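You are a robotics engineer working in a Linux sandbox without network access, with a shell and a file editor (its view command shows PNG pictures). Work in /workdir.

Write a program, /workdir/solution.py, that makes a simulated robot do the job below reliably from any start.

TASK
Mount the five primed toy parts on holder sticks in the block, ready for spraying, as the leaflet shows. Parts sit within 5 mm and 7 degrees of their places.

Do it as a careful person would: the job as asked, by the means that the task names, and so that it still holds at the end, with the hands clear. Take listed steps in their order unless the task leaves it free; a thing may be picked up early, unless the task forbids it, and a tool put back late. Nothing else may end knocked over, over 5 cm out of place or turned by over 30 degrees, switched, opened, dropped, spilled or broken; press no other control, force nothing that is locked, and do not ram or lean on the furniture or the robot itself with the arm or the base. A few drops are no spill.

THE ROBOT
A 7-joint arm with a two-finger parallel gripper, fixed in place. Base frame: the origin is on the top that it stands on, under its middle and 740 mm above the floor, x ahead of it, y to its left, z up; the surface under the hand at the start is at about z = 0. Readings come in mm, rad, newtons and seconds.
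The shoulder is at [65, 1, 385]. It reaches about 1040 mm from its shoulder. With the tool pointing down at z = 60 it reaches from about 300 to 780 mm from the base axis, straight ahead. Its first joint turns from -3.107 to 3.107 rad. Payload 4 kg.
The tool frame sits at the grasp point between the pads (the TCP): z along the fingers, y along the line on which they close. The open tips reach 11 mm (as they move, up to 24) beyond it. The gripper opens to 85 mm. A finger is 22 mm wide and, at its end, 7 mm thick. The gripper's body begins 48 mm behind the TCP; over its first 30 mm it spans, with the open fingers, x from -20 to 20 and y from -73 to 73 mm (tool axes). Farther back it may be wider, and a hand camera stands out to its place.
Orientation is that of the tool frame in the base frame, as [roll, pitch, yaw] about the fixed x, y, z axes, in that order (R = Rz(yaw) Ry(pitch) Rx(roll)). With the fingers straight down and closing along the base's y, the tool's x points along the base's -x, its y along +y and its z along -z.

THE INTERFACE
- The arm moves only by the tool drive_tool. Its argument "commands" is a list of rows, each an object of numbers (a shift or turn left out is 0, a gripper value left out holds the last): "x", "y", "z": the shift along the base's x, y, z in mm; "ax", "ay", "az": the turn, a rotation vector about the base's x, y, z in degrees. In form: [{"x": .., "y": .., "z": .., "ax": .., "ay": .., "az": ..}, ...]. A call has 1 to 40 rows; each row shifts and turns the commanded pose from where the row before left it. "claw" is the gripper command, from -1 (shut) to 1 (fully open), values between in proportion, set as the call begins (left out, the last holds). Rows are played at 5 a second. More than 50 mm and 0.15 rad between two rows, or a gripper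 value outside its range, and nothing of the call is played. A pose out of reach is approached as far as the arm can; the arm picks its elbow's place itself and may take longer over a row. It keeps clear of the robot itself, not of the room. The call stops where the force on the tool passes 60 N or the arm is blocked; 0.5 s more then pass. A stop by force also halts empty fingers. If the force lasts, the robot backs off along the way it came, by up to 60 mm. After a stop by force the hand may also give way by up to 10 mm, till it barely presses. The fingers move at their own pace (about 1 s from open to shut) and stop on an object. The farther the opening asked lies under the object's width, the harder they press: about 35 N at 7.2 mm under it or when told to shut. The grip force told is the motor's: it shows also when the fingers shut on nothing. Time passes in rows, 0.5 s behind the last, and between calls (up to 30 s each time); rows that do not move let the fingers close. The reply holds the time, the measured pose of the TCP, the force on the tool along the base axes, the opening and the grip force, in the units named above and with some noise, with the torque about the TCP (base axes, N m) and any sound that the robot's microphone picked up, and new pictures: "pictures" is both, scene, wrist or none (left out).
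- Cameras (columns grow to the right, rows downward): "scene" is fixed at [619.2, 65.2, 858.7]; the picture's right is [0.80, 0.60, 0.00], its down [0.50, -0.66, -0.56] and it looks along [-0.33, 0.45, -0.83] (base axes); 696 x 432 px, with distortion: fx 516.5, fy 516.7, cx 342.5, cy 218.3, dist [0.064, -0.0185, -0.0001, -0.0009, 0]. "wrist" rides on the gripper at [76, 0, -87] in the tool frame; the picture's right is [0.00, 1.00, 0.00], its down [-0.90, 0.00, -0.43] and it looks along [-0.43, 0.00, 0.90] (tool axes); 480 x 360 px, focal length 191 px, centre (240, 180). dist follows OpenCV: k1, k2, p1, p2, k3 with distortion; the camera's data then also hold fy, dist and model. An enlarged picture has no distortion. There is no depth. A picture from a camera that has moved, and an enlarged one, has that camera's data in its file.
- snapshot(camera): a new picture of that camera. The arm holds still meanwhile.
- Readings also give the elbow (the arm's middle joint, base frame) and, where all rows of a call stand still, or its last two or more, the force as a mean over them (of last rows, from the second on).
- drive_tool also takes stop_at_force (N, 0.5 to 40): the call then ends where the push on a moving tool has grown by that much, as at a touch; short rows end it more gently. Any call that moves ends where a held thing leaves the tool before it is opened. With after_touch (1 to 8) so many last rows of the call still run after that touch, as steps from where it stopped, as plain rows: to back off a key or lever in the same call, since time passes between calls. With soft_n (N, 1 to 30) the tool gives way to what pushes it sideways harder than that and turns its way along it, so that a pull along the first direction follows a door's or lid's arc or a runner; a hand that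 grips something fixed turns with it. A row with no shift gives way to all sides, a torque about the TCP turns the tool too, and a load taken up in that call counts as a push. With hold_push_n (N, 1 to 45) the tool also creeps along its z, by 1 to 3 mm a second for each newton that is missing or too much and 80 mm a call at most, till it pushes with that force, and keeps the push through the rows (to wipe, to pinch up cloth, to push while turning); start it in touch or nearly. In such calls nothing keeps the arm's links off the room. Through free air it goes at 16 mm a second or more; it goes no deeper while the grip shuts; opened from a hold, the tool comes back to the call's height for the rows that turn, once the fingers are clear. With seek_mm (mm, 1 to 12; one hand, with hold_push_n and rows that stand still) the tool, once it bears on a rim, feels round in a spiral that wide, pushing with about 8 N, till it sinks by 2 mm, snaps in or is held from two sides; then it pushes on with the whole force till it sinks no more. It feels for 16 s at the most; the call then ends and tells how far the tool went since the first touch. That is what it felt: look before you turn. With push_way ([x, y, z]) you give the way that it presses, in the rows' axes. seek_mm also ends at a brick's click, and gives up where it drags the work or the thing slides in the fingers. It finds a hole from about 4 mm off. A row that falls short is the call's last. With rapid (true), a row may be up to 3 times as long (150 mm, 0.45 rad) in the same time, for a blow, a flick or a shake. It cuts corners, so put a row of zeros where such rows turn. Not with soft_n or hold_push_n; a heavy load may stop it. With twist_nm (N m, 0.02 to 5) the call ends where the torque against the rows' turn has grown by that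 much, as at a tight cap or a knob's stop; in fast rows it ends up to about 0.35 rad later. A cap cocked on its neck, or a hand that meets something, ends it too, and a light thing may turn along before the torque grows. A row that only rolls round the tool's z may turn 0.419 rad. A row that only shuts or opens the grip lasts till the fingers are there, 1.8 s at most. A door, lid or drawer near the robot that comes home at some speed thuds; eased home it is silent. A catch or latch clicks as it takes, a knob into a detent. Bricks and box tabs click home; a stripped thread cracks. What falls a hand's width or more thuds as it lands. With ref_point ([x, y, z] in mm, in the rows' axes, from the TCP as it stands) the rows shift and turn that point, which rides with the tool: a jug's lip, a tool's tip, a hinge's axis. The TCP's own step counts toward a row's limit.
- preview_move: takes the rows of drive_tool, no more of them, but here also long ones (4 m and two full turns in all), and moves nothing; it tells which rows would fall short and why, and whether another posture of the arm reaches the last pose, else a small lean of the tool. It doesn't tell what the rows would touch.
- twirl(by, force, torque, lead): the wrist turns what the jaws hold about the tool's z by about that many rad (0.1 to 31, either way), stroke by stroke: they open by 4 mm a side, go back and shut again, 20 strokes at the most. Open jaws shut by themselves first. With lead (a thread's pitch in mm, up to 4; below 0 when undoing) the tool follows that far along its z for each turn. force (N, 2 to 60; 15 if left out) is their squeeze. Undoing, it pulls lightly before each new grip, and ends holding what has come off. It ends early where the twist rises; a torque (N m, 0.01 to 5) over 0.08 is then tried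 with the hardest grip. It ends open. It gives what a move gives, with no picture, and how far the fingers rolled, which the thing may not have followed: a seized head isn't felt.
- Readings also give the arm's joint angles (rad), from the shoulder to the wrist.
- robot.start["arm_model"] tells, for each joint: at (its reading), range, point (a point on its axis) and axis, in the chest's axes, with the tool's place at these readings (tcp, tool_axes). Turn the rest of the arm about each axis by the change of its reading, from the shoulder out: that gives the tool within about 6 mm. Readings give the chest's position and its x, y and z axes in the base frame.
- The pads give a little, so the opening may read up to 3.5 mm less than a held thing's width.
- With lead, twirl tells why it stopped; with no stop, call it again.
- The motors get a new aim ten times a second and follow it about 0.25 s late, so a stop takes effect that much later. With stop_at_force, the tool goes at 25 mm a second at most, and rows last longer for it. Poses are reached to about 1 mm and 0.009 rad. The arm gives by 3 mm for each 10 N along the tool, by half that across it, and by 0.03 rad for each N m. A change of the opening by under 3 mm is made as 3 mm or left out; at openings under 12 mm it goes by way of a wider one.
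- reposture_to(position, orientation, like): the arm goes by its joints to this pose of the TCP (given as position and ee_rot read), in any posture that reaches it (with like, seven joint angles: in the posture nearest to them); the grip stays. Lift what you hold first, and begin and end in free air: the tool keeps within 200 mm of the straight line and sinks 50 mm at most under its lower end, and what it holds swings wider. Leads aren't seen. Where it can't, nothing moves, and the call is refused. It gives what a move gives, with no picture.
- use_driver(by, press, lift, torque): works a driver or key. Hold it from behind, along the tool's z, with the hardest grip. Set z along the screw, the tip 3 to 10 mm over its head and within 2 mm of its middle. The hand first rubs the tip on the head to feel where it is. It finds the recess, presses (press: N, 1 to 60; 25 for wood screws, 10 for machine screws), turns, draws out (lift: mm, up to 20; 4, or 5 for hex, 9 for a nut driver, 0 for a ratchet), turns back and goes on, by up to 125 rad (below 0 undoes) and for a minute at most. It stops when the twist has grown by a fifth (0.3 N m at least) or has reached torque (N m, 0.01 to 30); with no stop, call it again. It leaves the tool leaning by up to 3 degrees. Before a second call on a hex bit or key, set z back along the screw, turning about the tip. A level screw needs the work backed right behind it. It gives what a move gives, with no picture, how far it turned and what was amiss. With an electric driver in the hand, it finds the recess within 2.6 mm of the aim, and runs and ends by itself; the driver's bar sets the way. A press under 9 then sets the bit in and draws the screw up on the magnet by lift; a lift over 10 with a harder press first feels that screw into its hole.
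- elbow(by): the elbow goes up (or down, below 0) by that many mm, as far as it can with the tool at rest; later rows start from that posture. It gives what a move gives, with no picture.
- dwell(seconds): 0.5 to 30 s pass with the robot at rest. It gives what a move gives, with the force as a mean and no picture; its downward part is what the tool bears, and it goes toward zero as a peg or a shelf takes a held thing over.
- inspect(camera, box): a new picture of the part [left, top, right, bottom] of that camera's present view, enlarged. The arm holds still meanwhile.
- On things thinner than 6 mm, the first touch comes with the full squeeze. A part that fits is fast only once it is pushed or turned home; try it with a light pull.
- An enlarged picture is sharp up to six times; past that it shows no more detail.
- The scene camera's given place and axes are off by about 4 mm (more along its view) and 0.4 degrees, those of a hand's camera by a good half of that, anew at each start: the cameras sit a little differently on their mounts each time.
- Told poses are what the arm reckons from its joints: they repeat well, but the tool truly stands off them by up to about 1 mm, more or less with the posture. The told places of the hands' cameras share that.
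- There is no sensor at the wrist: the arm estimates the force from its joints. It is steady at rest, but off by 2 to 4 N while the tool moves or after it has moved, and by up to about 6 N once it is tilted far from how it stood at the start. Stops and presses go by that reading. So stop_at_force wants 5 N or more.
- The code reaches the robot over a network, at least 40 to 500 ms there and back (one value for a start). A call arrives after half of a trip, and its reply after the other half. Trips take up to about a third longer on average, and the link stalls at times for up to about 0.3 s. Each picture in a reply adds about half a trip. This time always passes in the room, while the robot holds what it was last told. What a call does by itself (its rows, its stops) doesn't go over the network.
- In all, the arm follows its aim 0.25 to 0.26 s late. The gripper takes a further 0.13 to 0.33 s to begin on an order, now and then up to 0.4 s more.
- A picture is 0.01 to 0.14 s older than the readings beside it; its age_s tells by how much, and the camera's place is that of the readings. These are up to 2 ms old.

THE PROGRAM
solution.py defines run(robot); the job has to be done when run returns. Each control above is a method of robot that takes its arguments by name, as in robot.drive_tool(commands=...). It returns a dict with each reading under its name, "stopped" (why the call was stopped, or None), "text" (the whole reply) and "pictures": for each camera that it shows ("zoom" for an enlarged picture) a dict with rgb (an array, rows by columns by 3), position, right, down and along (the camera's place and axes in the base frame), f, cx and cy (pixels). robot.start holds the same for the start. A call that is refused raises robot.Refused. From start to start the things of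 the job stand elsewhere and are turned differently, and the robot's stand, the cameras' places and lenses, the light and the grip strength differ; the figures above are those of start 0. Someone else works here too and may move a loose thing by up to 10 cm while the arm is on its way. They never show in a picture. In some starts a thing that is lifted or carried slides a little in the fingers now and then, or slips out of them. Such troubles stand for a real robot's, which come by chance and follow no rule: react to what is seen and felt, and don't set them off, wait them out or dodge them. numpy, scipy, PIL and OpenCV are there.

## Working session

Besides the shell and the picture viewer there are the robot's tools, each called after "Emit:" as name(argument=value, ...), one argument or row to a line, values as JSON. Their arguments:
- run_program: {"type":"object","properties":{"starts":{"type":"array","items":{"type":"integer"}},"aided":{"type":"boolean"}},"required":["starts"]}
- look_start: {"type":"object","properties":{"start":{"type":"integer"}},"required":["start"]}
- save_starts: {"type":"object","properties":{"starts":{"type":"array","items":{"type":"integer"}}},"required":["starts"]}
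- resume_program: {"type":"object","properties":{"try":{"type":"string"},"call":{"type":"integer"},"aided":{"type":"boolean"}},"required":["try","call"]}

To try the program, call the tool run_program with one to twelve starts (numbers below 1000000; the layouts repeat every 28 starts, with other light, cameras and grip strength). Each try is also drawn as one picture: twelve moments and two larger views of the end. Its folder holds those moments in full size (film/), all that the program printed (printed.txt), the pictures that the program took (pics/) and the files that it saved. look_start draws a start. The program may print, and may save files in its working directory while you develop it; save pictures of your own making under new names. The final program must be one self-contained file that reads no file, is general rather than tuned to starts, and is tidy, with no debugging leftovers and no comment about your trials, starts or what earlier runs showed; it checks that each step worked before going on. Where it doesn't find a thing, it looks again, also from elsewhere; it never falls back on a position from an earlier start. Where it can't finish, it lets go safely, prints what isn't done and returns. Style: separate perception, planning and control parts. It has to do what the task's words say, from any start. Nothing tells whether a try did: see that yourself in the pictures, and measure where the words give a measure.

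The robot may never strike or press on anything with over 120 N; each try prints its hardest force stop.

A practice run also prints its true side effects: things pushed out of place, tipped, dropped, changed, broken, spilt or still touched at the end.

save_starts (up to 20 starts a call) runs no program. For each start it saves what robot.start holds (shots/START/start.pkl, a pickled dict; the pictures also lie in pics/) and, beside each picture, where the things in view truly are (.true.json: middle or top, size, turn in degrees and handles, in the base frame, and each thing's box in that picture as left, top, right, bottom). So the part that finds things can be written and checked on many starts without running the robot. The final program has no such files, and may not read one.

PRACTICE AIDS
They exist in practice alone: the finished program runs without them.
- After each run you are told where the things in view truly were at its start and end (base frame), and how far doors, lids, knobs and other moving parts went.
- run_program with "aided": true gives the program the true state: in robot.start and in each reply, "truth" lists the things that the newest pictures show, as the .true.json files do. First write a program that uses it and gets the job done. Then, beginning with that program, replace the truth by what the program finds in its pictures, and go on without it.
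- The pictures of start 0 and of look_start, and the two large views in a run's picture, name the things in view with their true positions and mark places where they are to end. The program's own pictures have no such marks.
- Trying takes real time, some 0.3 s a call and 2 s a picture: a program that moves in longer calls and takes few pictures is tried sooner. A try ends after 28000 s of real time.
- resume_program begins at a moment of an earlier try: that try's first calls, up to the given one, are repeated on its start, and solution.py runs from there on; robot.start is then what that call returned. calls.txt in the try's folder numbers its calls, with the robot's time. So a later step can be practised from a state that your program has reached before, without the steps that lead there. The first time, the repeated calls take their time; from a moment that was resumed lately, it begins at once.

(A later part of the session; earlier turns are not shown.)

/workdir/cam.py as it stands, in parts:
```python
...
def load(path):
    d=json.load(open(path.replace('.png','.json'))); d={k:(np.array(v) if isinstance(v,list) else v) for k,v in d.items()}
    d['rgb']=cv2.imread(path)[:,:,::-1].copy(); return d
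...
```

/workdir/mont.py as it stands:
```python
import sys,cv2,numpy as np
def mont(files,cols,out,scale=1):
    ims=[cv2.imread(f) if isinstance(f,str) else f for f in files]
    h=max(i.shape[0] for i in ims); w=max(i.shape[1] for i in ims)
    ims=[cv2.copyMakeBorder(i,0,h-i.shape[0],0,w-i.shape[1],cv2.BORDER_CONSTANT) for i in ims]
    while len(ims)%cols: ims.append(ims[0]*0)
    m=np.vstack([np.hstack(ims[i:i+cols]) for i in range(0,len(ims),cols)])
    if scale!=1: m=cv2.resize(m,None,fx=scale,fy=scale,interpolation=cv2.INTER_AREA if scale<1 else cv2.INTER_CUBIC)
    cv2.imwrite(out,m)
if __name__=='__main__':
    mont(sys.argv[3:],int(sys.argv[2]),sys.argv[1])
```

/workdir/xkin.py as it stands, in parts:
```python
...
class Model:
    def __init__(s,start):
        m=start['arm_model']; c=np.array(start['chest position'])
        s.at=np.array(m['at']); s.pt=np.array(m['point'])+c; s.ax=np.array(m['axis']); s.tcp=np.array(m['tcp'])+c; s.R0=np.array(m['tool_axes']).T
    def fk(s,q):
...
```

View /workdir/my/a.png

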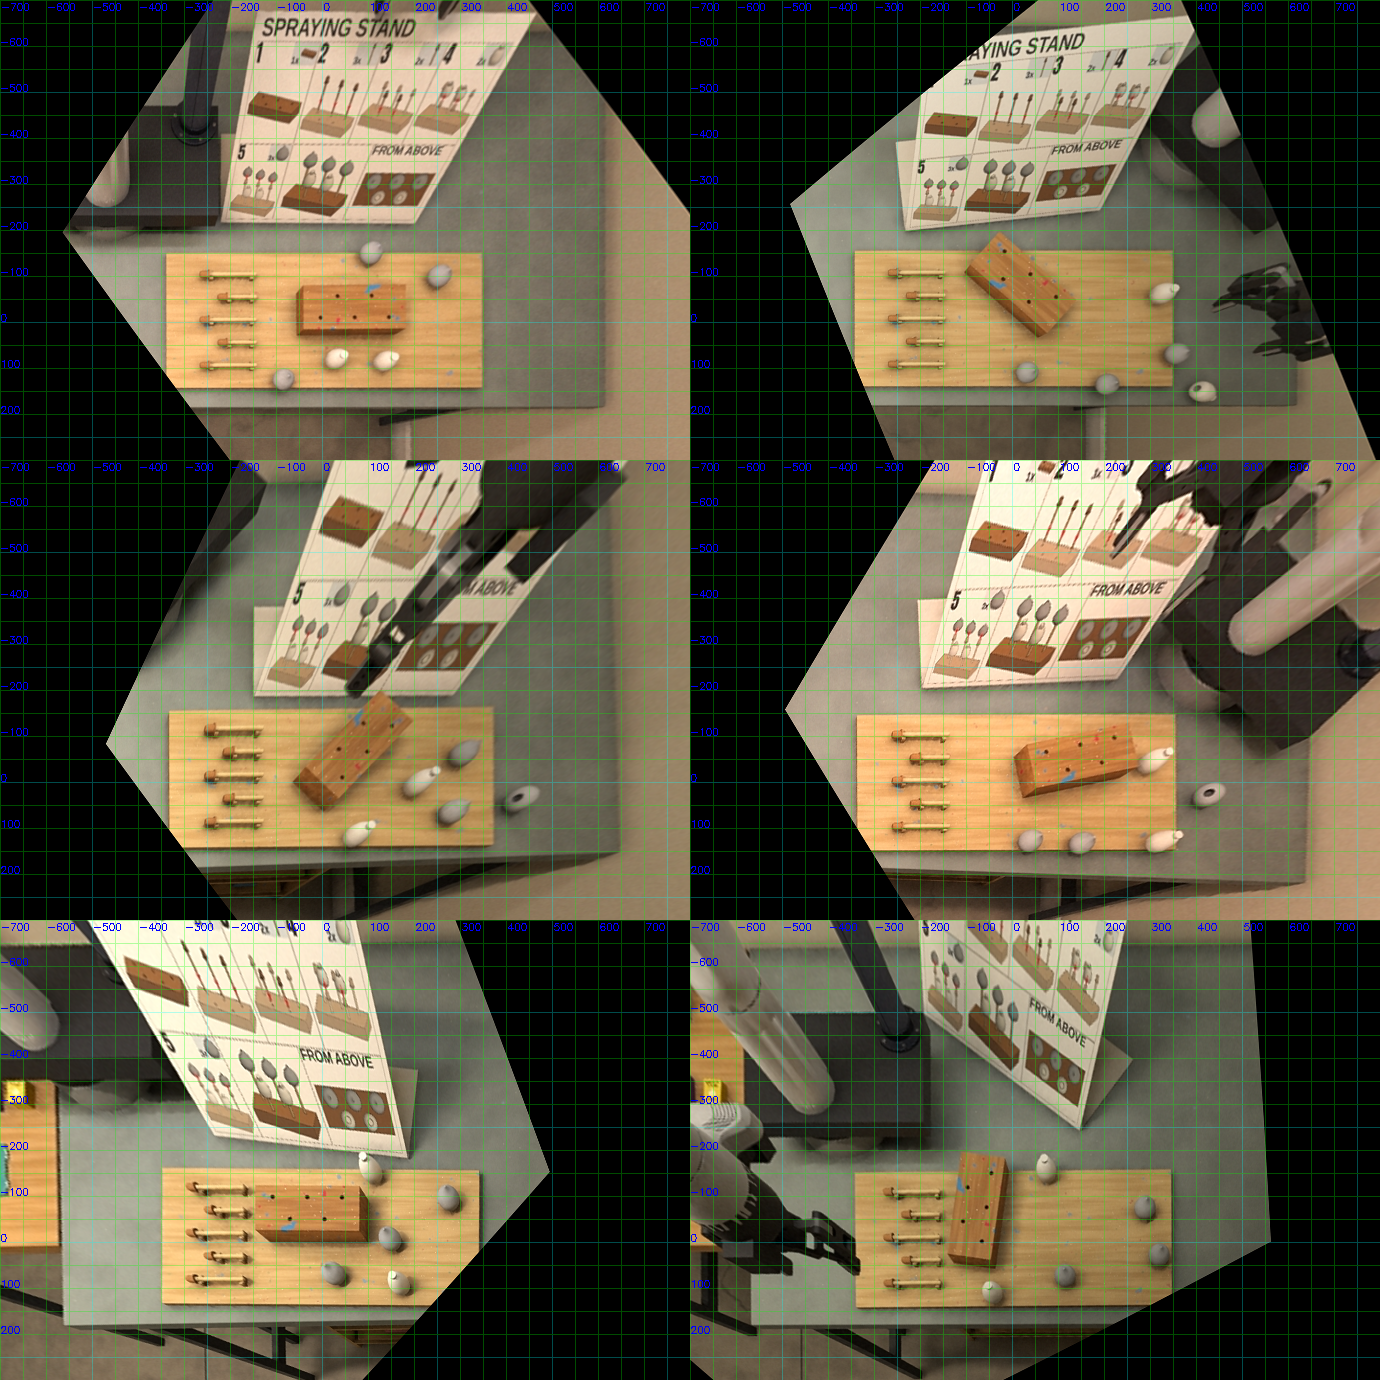

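View /workdir/my/b.png

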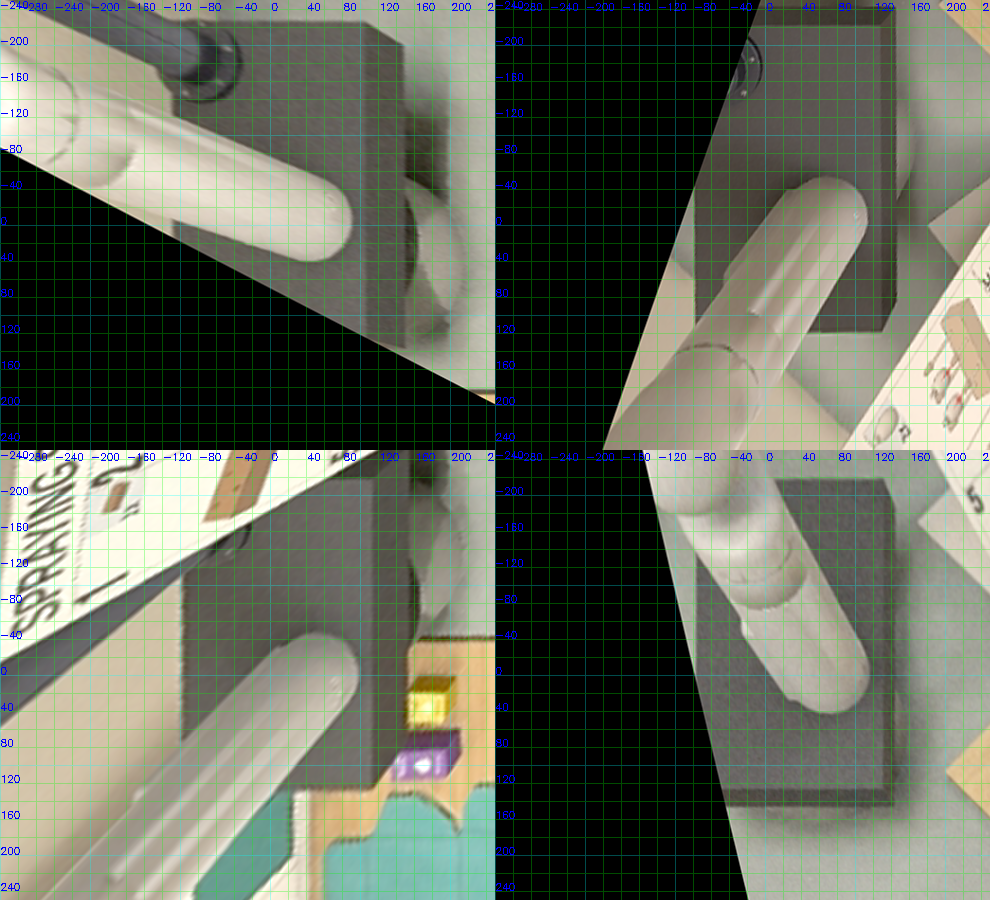

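```bash
cd /workdir
mkdir -p src; cat > build.py <<'E'
import glob
open('sol.py','w').write('\n\n'.join(open(f).read().rstrip('\n')+'\n' for f in sorted(glob.glob('src/*.py'))))
E
cat > src/1_model.py <<'E'
"""Mounts five primed toy parts on holder sticks in the block, in the leaflet's order.

The parts of this file: geometry (what the things look like), perception (where they are), planning (how the arm
gets there), control (moving it) and the job itself. Lengths are in mm, poses are 4 x 4 matrices in the base frame.
"""
from dataclasses import dataclass, field
from functools import lru_cache
from itertools import product

import cv2
import numpy as np
from scipy.spatial.transform import Rotation

# ======================================================================================================================
# Geometry
# ======================================================================================================================

UP = np.array([0.0, 0.0, 1.0])


def unit(v):
    return v / np.maximum(np.linalg.norm(v, axis=-1, keepdims=True), 1e-9)


def dot(a, b):
    return np.einsum("...i,...i->...", a, b)


def turn(vector):
    """Rotation matrices of rotation vectors."""
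    vector = np.array(vector, float)
    return Rotation.from_rotvec(vector.reshape(-1, 3)).as_matrix().reshape(vector.shape[:-1] + (3, 3))


def yawed(angle):
    return turn(np.multiply.outer(angle, UP))


def pitched(angle):
    return turn(np.multiply.outer(angle, [0.0, 1.0, 0.0]))


def aligning(a, b):
    """The smallest rotation that takes direction a to direction b."""
    axis = np.cross(a, b) + 1e-7 * np.cross(a, [0.6, 0.8, 0.0])
    return turn(unit(axis) * np.arccos(np.clip(dot(a, b), -1, 1))[..., None])


def degrees_between(a, b):
    return np.degrees(np.arccos(np.clip(dot(a, b), -1, 1)))


def pose_of(place=(0, 0, 0), rotation=np.eye(3)):
    place, rotation = np.asarray(place, float), np.asarray(rotation, float)
    pose = np.zeros(np.broadcast_shapes(place.shape[:-1], rotation.shape[:-2]) + (4, 4))
    pose[..., :3, :3], pose[..., :3, 3], pose[..., 3, 3] = rotation, place, 1
    return pose


def place_of(pose):
    return pose[..., :3, 3]


def axis_of(pose):
    return pose[..., :3, 2]


def yaw_of(pose):
    return np.arctan2(pose[1, 0], pose[0, 0])


def shifted(pose, by):
    return pose_of(place_of(pose) + by, pose[..., :3, :3])


def inverse(pose):
    back = np.swapaxes(pose[..., :3, :3], -1, -2)
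    return pose_of(-np.einsum("...ij,...j->...i", back, place_of(pose)), back)


def carried(pose, points):
    """Points (n, 3) of a frame in the frame's parent, for one pose or a stack of them."""
    return np.asarray(points) @ np.swapaxes(pose[..., :3, :3], -1, -2) + place_of(pose)[..., None, :]


def pose_error(pose, target):
    """The shift and the rotation vector that lead from one pose to another."""
    return place_of(target) - place_of(pose), Rotation.from_matrix(target[:3, :3] @ pose[:3, :3].T).as_rotvec()


@dataclass
class Box:
    frame: np.ndarray
    low: tuple
    high: tuple

    def moved(self, pose):
        return Box(pose @ self.frame, self.low, self.high)

    def grown(self, by):
        return Box(self.frame, np.subtract(self.low, by), np.add(self.high, by))

    def distance(self, points):
        """Signed distance of points from the box."""
        local = (points - place_of(self.frame)) @ self.frame[:3, :3]
        beyond = np.maximum(self.low - local, local - self.high)
        return np.linalg.norm(np.maximum(beyond, 0), axis=-1) + np.minimum(beyond.max(-1), 0)

    def entry(self, origin, rays):
        """How far along each ray the box begins; infinite where the ray misses it."""
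        start = (origin - place_of(self.frame)) @ self.frame[:3, :3]
        rays = rays @ self.frame[:3, :3] + 1e-9
        a, b = (self.low - start) / rays, (self.high - start) / rays
        near, far = np.minimum(a, b).max(-1), np.maximum(a, b).min(-1)
        return np.where((near < far) & (near > 0), near, np.inf)

    def rim_points(self, pitch):
        """Points along the twelve edges."""
        ticks = [np.linspace(a, b, int((b - a) / pitch) + 2) for a, b in zip(self.low, self.high)]
        points = np.array(list(product(*ticks)))
        on_faces = (np.isclose(points, self.low) | np.isclose(points, self.high)).sum(1)
        return carried(self.frame, points[on_faces >= 2])


def box(x, y, z, frame=np.eye(4)):
    return Box(frame, *np.array([sorted(x), sorted(y), sorted(z)], float).T)


class Lathe:
    """A turned thing. Its frame lies in the middle of its foot, with z along its axis."""

    def __init__(self, name, profile, marks, waist, balls, lying_tilt):
        self.name = name
        self.profile = np.array(profile, float)  # (radius, height), from the foot to the top
        self.marks = marks  # circles that show on an end face: (radius, height, the way the face looks)
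        self.waist = waist  # the height at which it is gripped or rests when it lies
        self.balls = np.array(balls, float)  # (height, radius) of balls that cover it
        self.lying_tilt = np.radians(lying_tilt)
        self.length = self.profile[-1, 1]
        self.width = 2 * self.radius_at(waist)

    def radius_at(self, height):
        return np.interp(height, self.profile[:, 1], self.profile[:, 0], left=0, right=0)

    def depth_under(self, axis):
        """How far the thing reaches below its frame when its axis points that way."""
        rise = axis[..., 2:]
        return (self.profile[:, 0] * np.sqrt(np.maximum(1 - rise ** 2, 0)) - self.profile[:, 1] * rise).max(-1)


def holder_stick(name, length):
    rod = length - 20
    profile = [(2.3, 0), (4, 2), (4, rod), (9, rod), (9, rod + 3), (7, rod + 3), (7, rod + 15), (4.7, length)]
    balls = [(h, 4.3) for h in np.arange(3, rod, 4)] + [(rod + 2, 9.2), (rod + 8, 7.5), (rod + 14, 7.5)]
    return Lathe(name, profile, [(4.7, length, 1)], rod - 25, balls, 90 - np.degrees(5 / rod))


LONG = holder_stick("long stick", 120)
SHORT = holder_stick("short stick", 82)
HEAD = Lathe(
    "head",
    [(11.0, 0), (13.8, 1.3), (16.1, 3), (18.2, 5), (19.7, 7), (20.8, 9), (21.6, 11), (22.2, 13), (22.5, 16),
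     (21.9, 19), (20.6, 22), (19.0, 25), (17.0, 28), (14.3, 31), (11.6, 33), (9.2, 35), (7.0, 37), (4.5, 40), (2.0, 44)],
    [(7.3, 0, -1), (2.0, 44, 1)], 16, [(18, 22.5), (36, 9)], 112)
BODY = Lathe(
    "body",
    [(12.0, 0), (15.0, 1.7), (17.3, 4), (18.8, 7), (19.7, 10), (20.3, 14), (20.5, 18), (20.0, 22), (18.9, 26),
     (17.6, 30), (15.9, 34), (13.4, 38), (10.5, 41), (7.0, 43), (5.8, 43.3), (5.8, 46), (7.3, 46), (7.3, 49)],
    [(7.3, 0, -1), (7.3, 49, 1)], 17, [(16, 20.5), (28, 18), (44, 9)], 105)
STICKS, PARTS = (LONG, SHORT), (HEAD, BODY)
KIT = {LONG: 3, SHORT: 2, BODY: 2, HEAD: 3}  # how many of each, in the leaflet's order
HOLDER = {LONG: LONG, SHORT: SHORT, HEAD: LONG, BODY: SHORT}
CORK_LENGTH = 17


class Slab:
    """A thing with flat faces, given by a box in its frame, and the holes in the box's top."""

    def __init__(self, name, solid, holes=(), top_only=True):
        self.name, self.solid, self.holes, self.top_only = name, solid, np.array(holes, float), top_only


BOARD_TOP = 12.0
SADDLE_HEIGHT = 25.0  # of the axis of a stick that lies in the rack
HOLE_RADIUS, HOLE_DEPTH = 4.4, 25.0
HOLES = {LONG: [(-70, 22, 0), (0, 22, 0), (70, 22, 0)], SHORT: [(-35, -22, 0), (35, -22, 0)]}
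BOARD = Slab("board", box((-340, 340), (-145, 145), (-BOARD_TOP, 0)))
BLOCK = Slab("block", box((-105, 105), (-45, 45), (-40, 0)), HOLES[LONG] + HOLES[SHORT], top_only=False)
BLOCK_TOP = BOARD_TOP + 40
LEAFLET = Slab("leaflet", box((-210, 210), (0, 297), (-110, 0), pose_of(rotation=turn([np.radians(62), 0, 0]))))
WALL_GAP = 240  # free room past the board's end that is far from the rack
TABLE = box((-3000, 3000), (-3000, 3000), (-100, 0))
STAND = [box((-100, 130), (-130, 230), (0, 108)), box((-120, -25), (125, 225), (0, 1200))]
ARM_BASE = box((8, 112), (-52, 52), (0, 450))


@dataclass(eq=False)
class Thing:
    kind: object
    pose: np.ndarray
    match: float = 0.0  # the share of its outline that the pictures bear out

    @property
    def middle(self):
        return place_of(self.pose) + axis_of(self.pose) * self.kind.waist

    @property
    def solid(self):
        return self.kind.solid.moved(self.pose)

    def balls(self):
        return np.c_[place_of(self.pose) + np.outer(self.kind.balls[:, 0], axis_of(self.pose)), self.kind.balls[:, 1]]


@dataclass
class World:
    """What is known of the workplace."""
    board: Thing
    leaflet: Thing = None
    block: Thing = None
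    wall: Box = None
    saddles: np.ndarray = field(default_factory=lambda: np.zeros((0, 4)))  # as balls
    loose: list = field(default_factory=list)
    mounted: dict = field(default_factory=dict)  # (kind, number of the hole) -> thing

    def seat(self, kind, hole):
        """Where the foot of a thing belongs."""
        stick = HOLDER[kind]
        rise = 0 if kind is stick else stick.length - CORK_LENGTH
        return carried(self.block.pose, HOLES[stick])[hole] + UP * (rise - HOLE_DEPTH)

    def floor_at(self, points):
        """The height of the board or the table under points."""
        flat = np.asarray(points) * [1, 1, 0] + UP
        return np.where(self.board.solid.distance(flat) < 0, BOARD_TOP, 0.0)


def finger_reach(opening):
    """How far the finger tips stand beyond the TCP."""
    return np.interp(opening, [0, 25, 40, 55, 70, 85], [24.5, 24.3, 23.0, 20.5, 16.5, 11.0])


def hand_boxes(opening, closing_to=None):
    """The fingers and the rest of the hand as boxes in the tool frame."""
    inner, tip = opening / 2, finger_reach(opening)
    end = tip if closing_to is None else finger_reach(closing_to)
    widest = max(66, inner + 31)
    fingers, rest = [], [
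        box((-20, 20), (-42, 42), (-100, -48)), box((-38, 38), (-38, 38), (-310, -98)),
        box((-56, -30), (-25, 25), (-121, -84)), box((30, 76), (-50, 50), (-170, -138))]
    for side in (-1, 1):
        fingers += [box((-11, 11), (side * inner, side * (inner + 7)), (tip - 38, end)),
                    box((-11, 11), (side * (inner + 7), side * (inner + 14)), (tip - 38, end - 6))]
        rest += [box((-14, 14), (side * inner, side * (inner + 31)), (tip - 58, tip - 38)),
                 box((-20, 20), (side * 8, side * (inner + 12)), (-80, tip - 58)),
                 box((-14, 14), (side * 20, side * (widest + inner + 31) / 2), (-50, tip - 58)),
                 box((-14, 14), (side * 20, side * widest), (-95, -50))]
    return fingers, rest


HAND_CAMERA_BOX = box((30, 97), (-14, 14), (-126, -84))
HAND_CAMERA = pose_of((76, 0, -87), np.array([[0, 1, 0], [-0.9026, 0, -0.4305], [-0.4305, 0, 0.9026]]).T)
E
cat > src/3_planning.py <<'E'
# ======================================================================================================================
# Planning
# ======================================================================================================================

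class Kinematics:
    """The arm's joints: exact from angles to poses, and close to exact from poses to angles."""
    UPPER_ARM, FOREARM, HAND = 420.8, 314.3, 309.5
    SWIVELS = np.radians([0, -20, 20, -40, 40, -60, 60])

    def __init__(self, start):
        model, chest = start["arm_model"], np.array(start["chest position"])
        self.at, self.axes = np.array(model["at"]), unit(np.array(model["axis"]))
        self.points = np.array(model["point"]) + chest
        self.tool = pose_of(np.array(model["tcp"]) + chest, np.array(model["tool_axes"]).T)
        self.low, self.high = np.array(model["range"]).T
        self.shoulder = np.append(self.points[0, :2], self.points[1, 2])

    def forward(self, angles):
        """The tool's pose, and a point and the axis of each joint."""
        so_far, points, axes = np.eye(4), [], []
        for i, (point, axis) in enumerate(zip(self.points, self.axes)):
            rotation = turn(np.multiply.outer(angles[..., i] - self.at[i], axis))
            so_far = so_far @ pose_of(point - rotation @ point, rotation)
            points.append(carried(so_far, [point])[..., 0, :])
            axes.append(so_far[..., :3, :3] @ axis)
        return so_far @ self.tool, np.stack(points, -2), np.stack(axes, -2)

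    def links(self, angles):
        """The tool's pose, the elbow and the wrist."""
        tool, points, _ = self.forward(angles)
        return tool, points[..., 3, :], place_of(tool) - self.HAND * axis_of(tool)

    def postures(self, poses):
        """For each pose, the angles (n, k, 7) of k postures, what each costs, their elbows and the wrist."""
        wrist = place_of(poses) - self.HAND * axis_of(poses)
        way = unit(wrist - self.shoulder)[:, None]
        span = np.linalg.norm(wrist - self.shoulder, axis=-1)[:, None]
        a, b = self.UPPER_ARM, self.FOREARM
        bend = np.arccos(np.clip((span ** 2 - a * a - b * b) / (2 * a * b), -1, 1))
        lean = np.arccos(np.clip((span ** 2 + a * a - b * b) / (2 * a * span), -1, 1))[..., None]
        above = unit(UP - way * way[..., 2:])
        out = above * np.cos(self.SWIVELS)[:, None] + np.cross(way, above) * np.sin(self.SWIVELS)[:, None]
        upper = way * np.cos(lean) + out * np.sin(lean)
        elbow = self.shoulder + a * upper
        side = np.where(dot(upper[..., :2], way[..., :2]) < 0, -1, 1)
        q1, q2 = np.arctan2(side * upper[..., 1], side * upper[..., 0]), side * np.arccos(upper[..., 2])
        frame = yawed(q1) @ pitched(q2)
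        fore = np.einsum("nkji,nkj->nki", frame, wrist[:, None] - elbow)
        q3, q4 = -np.arctan2(fore[..., 1], fore[..., 0]), bend + 0 * q1
        rest = np.swapaxes(frame @ yawed(-q3) @ pitched(q4), -1, -2) @ poses[:, None, :3, :3] @ yawed(np.pi)
        angles = np.concatenate([np.stack([
            q1, q2, q3, q4, -np.arctan2(s * rest[..., 1, 2], s * rest[..., 0, 2]),
            s * np.arccos(np.clip(rest[..., 2, 2], -1, 1)), -np.arctan2(s * rest[..., 2, 1], -s * rest[..., 2, 0]),
        ], -1) for s in (1, -1)], 1)
        room = np.minimum(angles - self.low, self.high - angles) * [1, 1, 1, 2, 1, 1, 1]
        room[..., 3] = np.minimum(room[..., 3], (angles[..., 3] - 0.2) * 0.7)
        cost = (np.tile(self.SWIVELS, 2) ** 2 + 8 * (np.maximum(0.45 - room, 0) ** 2).sum(-1)
                + 6 * np.maximum(0.3 - abs(angles[..., 5]), 0) ** 2)
        return angles, np.where(room.min(-1) > 0.08, cost, np.inf), np.tile(elbow, (1, 2, 1)), wrist

    def solve(self, angles, target, whole_pose=True):
        """Angles near the given ones that bring the tool to the target, or only its TCP there, by the big joints."""
        angles = angles.copy()
        rows, joints = (6, list(range(7))) if whole_pose else (3, [0, 1, 2, 3])
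        for _ in range(8):
            tool, points, axes = self.forward(angles)
            shift, rotation = pose_error(tool, target)
            jacobian = np.vstack([np.cross(axes, place_of(tool) - points).T / 300, axes.T])[:rows, joints]
            damping = (1e-3 if whole_pose else 3e-2) * np.eye(rows)
            step = jacobian.T @ np.linalg.solve(jacobian @ jacobian.T + damping, np.r_[shift / 300, rotation][:rows])
            angles[joints] += step / max(1, abs(step).max() / 0.3)
            angles = np.clip(angles, self.low + 0.03, self.high - 0.03)
        return angles


@lru_cache(maxsize=None)
def hand_model(opening, closing_to):
    """The hand's boxes with a margin on all but the fingers, and points on the fingers and on the rest."""
    fingers, rest = hand_boxes(opening, closing_to)
    rest = [b.grown(3) for b in rest + [HAND_CAMERA_BOX]]
    return (fingers + rest, np.vstack([b.rim_points(12) for b in fingers]), np.vstack([b.rim_points(30) for b in rest]))


def nearest(boxes, points):
    return np.min([b.distance(points) for b in boxes], 0)


class Space:
    """The things in the arm's way, and how far a pose keeps from them."""

    def __init__(self, world, without=()):
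        self.floors = [TABLE, world.board.solid] + ([world.block.solid] if world.block else [])
        self.tall = STAND + ([world.leaflet.solid.grown(8)] if world.leaflet else []) + ([world.wall] if world.wall else [])
        things = [t for t in world.loose + list(world.mounted.values()) if t not in without]
        self.balls = np.vstack([world.saddles] + [t.balls() for t in things])

    def hand_room(self, poses, opening, closing_to=None):
        """The room under the finger tips, and the least room anywhere else round the hand."""
        boxes, finger_points, other_points = hand_model(round(opening), closing_to and round(closing_to))
        fingers, others = carried(poses, finger_points), carried(poses, other_points)
        room = np.minimum(nearest(self.tall + [ARM_BASE], fingers).min(-1),
                          nearest(self.floors + self.tall + [ARM_BASE], others).min(-1))
        if len(self.balls):
            room = np.minimum(room, (nearest(boxes, carried(inverse(poses), self.balls[:, :3])) - self.balls[:, 3]).min(-1))
        return nearest(self.floors, fingers).min(-1), room

    def arm_room(self, shoulder, elbow, wrist):
        along = np.linspace(0, 1, 8)[:, None]
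        elbow, wrist = elbow[..., None, :], wrist[..., None, :]
        points = np.concatenate([shoulder + (elbow - shoulder) * along[2:], elbow + (wrist - elbow) * along], -2)
        return nearest(self.floors + self.tall, points).min(-1) - 62

    def thing_room(self, kind, poses):
        """The room round a thing of that kind: from the floors, and from all else."""
        centres, radii = carried(poses, np.outer(kind.balls[:, 0], UP)), kind.balls[:, 1]
        room = (nearest(self.tall + [ARM_BASE], centres) - radii).min(-1)
        if len(self.balls):
            gaps = np.linalg.norm(centres[..., None, :] - self.balls[:, :3], axis=-1) - self.balls[:, 3]
            room = np.minimum(room, (gaps.min(-1) - radii).min(-1))
        return (nearest(self.floors, centres) - radii).min(-1), room


@dataclass
class Stance:
    """A tool pose, with the pose from which it is approached and the arm's angles there."""
    cost: float
    pose: np.ndarray
    hover: np.ndarray
    angles: np.ndarray


@dataclass
class Grasp:
    stance: Stance
    thing: Thing

    @property
    def in_hand(self):
        return inverse(self.stance.pose) @ self.thing.pose


def open_width(kind):
    """The opening with which a thing is approached and left."""
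    return 26.0 if kind in STICKS else kind.width + 13


class Planner:
    PICK_HOVER = 55.0
    SPINS = yawed(np.radians(np.arange(0, 360, 10)))

    def __init__(self, kinematics):
        self.kinematics = kinematics

    def stances(self, space, poses, hovers, opening, near, extra=0.0, closing_to=None, keep=1):
        """The best few of the tool poses that the arm can take up, coming from their hovers."""
        _, cost, elbow, wrist = self.kinematics.postures(poses)
        angles, hover_cost, hover_elbow, hover_wrist = self.kinematics.postures(hovers)
        cost = cost + hover_cost + 0.12 * abs(angles - near).sum(-1) + np.reshape(extra, (-1, 1))
        order = np.argsort(cost.min(1))[:np.isfinite(cost.min(1)).sum()]
        found = []
        for batch in np.split(order, range(48, len(order), 48)):
            if not len(batch) or (len(found) >= keep and found[keep - 1].cost <= cost[batch[0]].min()):
                break
            tips, room = space.hand_room(poses[batch], opening, closing_to)
            arm = np.minimum(space.arm_room(self.kinematics.shoulder, elbow[batch], wrist[batch, None]),
                             space.arm_room(self.kinematics.shoulder, hover_elbow[batch], hover_wrist[batch, None]))
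            total = cost[batch] + np.where(arm > 5, np.maximum(1 - arm / 40, 0), np.inf)
            total += np.where((tips > 1) & (room > 1), 3 * np.maximum(1 - room / 12, 0) ** 2, np.inf)[:, None]
            for i, options in zip(batch, total):
                if np.isfinite(options.min()) and min(space.hand_room(hovers[i], opening)) > 6:
                    found.append(Stance(options.min(), poses[i], hovers[i], angles[i, options.argmin()]))
            found.sort(key=lambda s: s.cost)
        return found[:keep]

    def viewpoint(self, space, target, distance, opening, near, slants=(0, 20, 35), headings=range(0, 360, 20)):
        """A stance from which the hand camera looks down at the target, slanting by one of the given degrees."""
        slant, heading, lean = np.array(list(product(slants, headings, (1, -1))), float).T
        rotation = yawed(np.radians(heading)) @ turn(np.outer(np.pi + np.radians(slant) * lean, [1, 0, 0]))
        poses = pose_of(target - distance * rotation[..., 2], rotation) @ inverse(HAND_CAMERA)
        found = self.stances(space, poses, poses, opening, near, extra=abs(slant - slants[0]) / 30)
        return found[0] if found else None

    def grasps(self, world, thing, near, keep=150):
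        """Ways to take hold of a thing where it is, best first."""
        kind, axis = thing.kind, axis_of(thing.pose)
        is_stick = kind in STICKS
        first = np.arctan2(axis[1], axis[0]) + np.pi / 2
        heading, slope, tilt = np.array(list(product(
            first + np.radians(np.arange(0, 360, 15)), np.radians([0, -8, 8, -16, 16, -24, 24] if is_stick else [0]),
            np.radians(np.arange(-70, 71, 5 if is_stick else 10))))).T
        closing = np.c_[np.cos(heading) * np.cos(slope), np.sin(heading) * np.cos(slope), np.sin(slope)]
        skew = abs(90 - degrees_between(closing, axis))
        if is_stick:
            closing = unit(closing - np.outer(closing @ axis, axis))
        down = unit(closing * closing[:, 2:] - UP)
        z = down * np.cos(tilt)[:, None] + np.cross(closing, down) * np.sin(tilt)[:, None]
        rotation = np.stack([np.cross(closing, z), closing, z], -1)
        extra = 3 * abs(slope) + (0 if is_stick else skew / 15 + 0.5 * tilt ** 2)
        usable = (skew < 7.6) & (degrees_between(z, -axis) < 76) if is_stick else skew < 62
        rotation, extra = rotation[usable], extra[usable]
        poses, costs = [], []
        for height in self.grip_heights(kind):
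            at = pose_of(place_of(thing.pose) + axis * height, rotation)
            depth = self.grip_depth(world, kind, at)
            poses.append(shifted(at, -axis_of(at) * depth[:, None]))
            costs.append(extra + self.shallow_cost(kind, depth, rotation, axis) + abs(height - kind.waist) / 60)
        poses, costs = np.concatenate(poses), np.concatenate(costs)
        straight_up, drawn_back = shifted(poses, UP * self.PICK_HOVER), shifted(poses, -axis_of(poses) * self.PICK_HOVER)
        found = self.stances(Space(world, [thing]), np.concatenate([poses, poses]), np.concatenate([straight_up, drawn_back]),
                             open_width(kind), near, np.r_[costs, costs + 1], kind.width, keep)
        return [Grasp(stance, thing) for stance in found]

    @staticmethod
    def grip_heights(kind):
        return kind.waist + np.array([-24, -12, -6, -3, 0, 3, 7]) if kind in STICKS else [kind.waist]

    @staticmethod
    def grip_depth(world, kind, at):
        """How far beyond the TCP the gripped spot lies when the fingers reach as deep as the floor lets them."""
        fingers, _ = hand_boxes(open_width(kind), kind.width)
        corners = carried(at, np.vstack([b.rim_points(100) for b in fingers]))
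        floor = world.floor_at(place_of(at)[0])
        needed = (floor + (2.0 if kind in STICKS else 3.5) - corners[..., 2].min(-1)) / -axis_of(at)[:, 2]
        return np.maximum(needed, 8.0)

    @staticmethod
    def shallow_cost(kind, depth, rotation, axis):
        """The cost of holding a thing near the rim of the pads."""
        inside = finger_reach(kind.width) - depth
        if kind in PARTS:
            return np.where(inside > 3, np.maximum(10 - inside, 0) / 5, np.inf)
        across = abs(rotation[..., 2] @ axis)
        corner = inside * np.sqrt(1 - across ** 2) + 11 * across
        return np.where(corner > 4.5, np.maximum(11 - corner, 0) / 2.5, np.inf)

    def placing(self, space, kind, in_hand, poses, hover, near, extra=0.0):
        """The best stance that puts the held thing in one of the poses."""
        tools = poses @ inverse(in_hand)
        found = self.stances(space, tools, shifted(tools, UP * hover), open_width(kind), near, extra, kind.width)
        return found[0] if found else None

    def mounting(self, world, kind, hole, in_hand, near, without=()):
        """The best stance that mounts the held thing; a stick may be let go a little above the hole's bottom."""
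        gaps = np.array([1, 4, 7, 10] if kind in STICKS else [1])
        poses = pose_of(world.seat(kind, hole) + np.outer(gaps, UP)[:, None], self.SPINS).reshape(-1, 4, 4)
        return self.placing(Space(world, without), kind, in_hand, poses, 55, near, np.repeat(gaps - 1, len(self.SPINS)) / 8)

    def best_pair(self, grasps, follow_up):
        """The grasp that costs least together with what follows it, and that stance."""
        best, known = (np.inf, None, None), {}
        for grasp in grasps:
            if grasp.stance.cost >= best[0]:
                break
            key = tuple(np.round(np.r_[axis_of(grasp.in_hand) * 30, place_of(grasp.in_hand) / 2]))
            if key not in known:
                known[key] = follow_up(grasp)
            if known[key] and grasp.stance.cost + known[key].cost < best[0]:
                best = (grasp.stance.cost + known[key].cost, grasp, known[key])
        return best
E
cat > toff.py <<'E'
import json,pickle,time,sys,numpy as np
from sol import *
np.set_printoptions(precision=2,suppress=True,linewidth=170)
NAMES={'long holder stick':LONG,'short holder stick':SHORT,'primed toy head':HEAD,'primed toy body':BODY}
def truth_of(i):
    a=json.load(open(f'/workdir/shots/{i}/pics/000_scene.true.json'))['things']; b=json.load(open(f'/workdir/shots/{i}/pics/000_wrist.true.json'))['things']
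    return a+[x for x in b if x['name'] not in [y['name'] for y in a]]
def world_of(t):
    g=lambda n:[x for x in t if n in x['name']]
    L=sorted(g('long'),key=lambda x:0); ya=np.radians(L[0]['yaw']-90); d=np.array([np.cos(ya),np.sin(ya),0])
    c=np.mean([x['centre'] for x in L],0)+210*d; c[2]=12
    w=World(Thing(BOARD,pose_of(c,yawed(ya))))
    w.wall=box((340+WALL_GAP,2000),(-2000,2000),(-100,2000),w.board.pose)
    b=g('block')[0]; w.block=Thing(BLOCK,pose_of(np.add(b['centre'],[0,0,20]),yawed(np.radians(b['yaw']))))
    if g('leaflet'):
        l=g('leaflet')[0]; R=yawed(np.radians(l['yaw'])); w.leaflet=Thing(LEAFLET,pose_of(np.array(l['centre'])*[1,1,0]-R[:,1]*96.5,R))
    else:
        R=yawed(ya); w.leaflet=Thing(LEAFLET,pose_of(c*[1,1,0]+R[:,1]*205,R))
    sad=[]
    for x in t:
        k=NAMES.get(x['name'])
        if k in STICKS:
            w.loose.append(Thing(k,pose_of(np.array(x['centre'])+d*k.length/2,aligning(UP,-d))))
            for h in (10.5,k.length-25.5):
                for s in (-6,6): sad.append([*(place_of(w.loose[-1].pose)-d*h+np.cross(UP,d)*s-UP*5.5),5.5])
        elif k:
            ax=UP if not x['tilt'] else turn([0,np.radians(x['tilt']),0])@UP
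            w.loose.append(Thing(k,pose_of(np.array(x['centre'])-ax*k.length/2,aligning(UP,ax))))
    w.saddles=np.array(sad)
    return w
if __name__=='__main__':
  for i in map(int,sys.argv[1:]):
    s=pickle.load(open(f'shots/{i}/start.pkl','rb')); K=Kinematics(s); P=Planner(K); w=world_of(truth_of(i)); q=np.array(s['joint angles'])
    t0=time.time(); out=[]
    for kind,n in KIT.items():
        for hole in sorted(range(n),key=lambda h:-np.linalg.norm(w.seat(kind,h)[:2])):
            res=[]
            for th in [t for t in w.loose if t.kind is kind]:
                gs=P.grasps(w,th,q)
                res.append((*P.best_pair(gs,lambda g:P.mounting(w,kind,hole,g.in_hand,g.stance.angles,[th])),th,len(gs)))
            c,g,m,th,ng=min(res,key=lambda r:r[0])
            if g: out.append(f"{kind.name[0].upper()}{c:.1f}({degrees_between(axis_of(g.stance.pose),-UP):.0f}/{degrees_between(axis_of(m.pose),-UP):.0f})"); q=m.angles
            else: out.append(f'{kind.name[0].upper()}-FAIL{ng}{th.middle.round()}')
            w.loose.remove(th); w.mounted[kind,hole]=Thing(kind,pose_of(w.seat(kind,hole)))
    print(i,f'{time.time()-t0:.0f}s',' '.join(out),flush=True)
E
python3 build.py; export OMP_NUM_THREADS=1 OPENBLAS_NUM_THREADS=1; timeout 500 python3 toff.py 16 15 26 9
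```

```text
16 29s L1.1(20/70) L1.2(20/70) L2.6(15/75) S1.8(40/50) S2.6(40/50) B0.7(0/0) B1.1(30/30) H0.3(10/10) H0.5(10/10) H0.7(10/10)
15 20s L1.5(45/45) L2.5(50/40) L6.7(60/30) S2.5(40/50) S3.7(65/25) B0.5(20/20) B1.3(0/0) H0.3(10/10) H0.7(10/10) H1.1(20/20)
26 23s L1.4(15/75) L1.2(40/50) L2.6(55/35) S2.0(40/50) S3.4(60/30) B0.3(30/30) B0.9(30/30) H0.8(20/20) H0.9(10/10) H7.5(40/89)
9 21s L1.4(40/50) L1.6(45/45) L3.8(65/25) S2.2(40/50) S3.6(60/30) B0.5(20/20) B0.9(20/20) H0.4(20/20) H0.5(10/10) H0.5(0/0)
```

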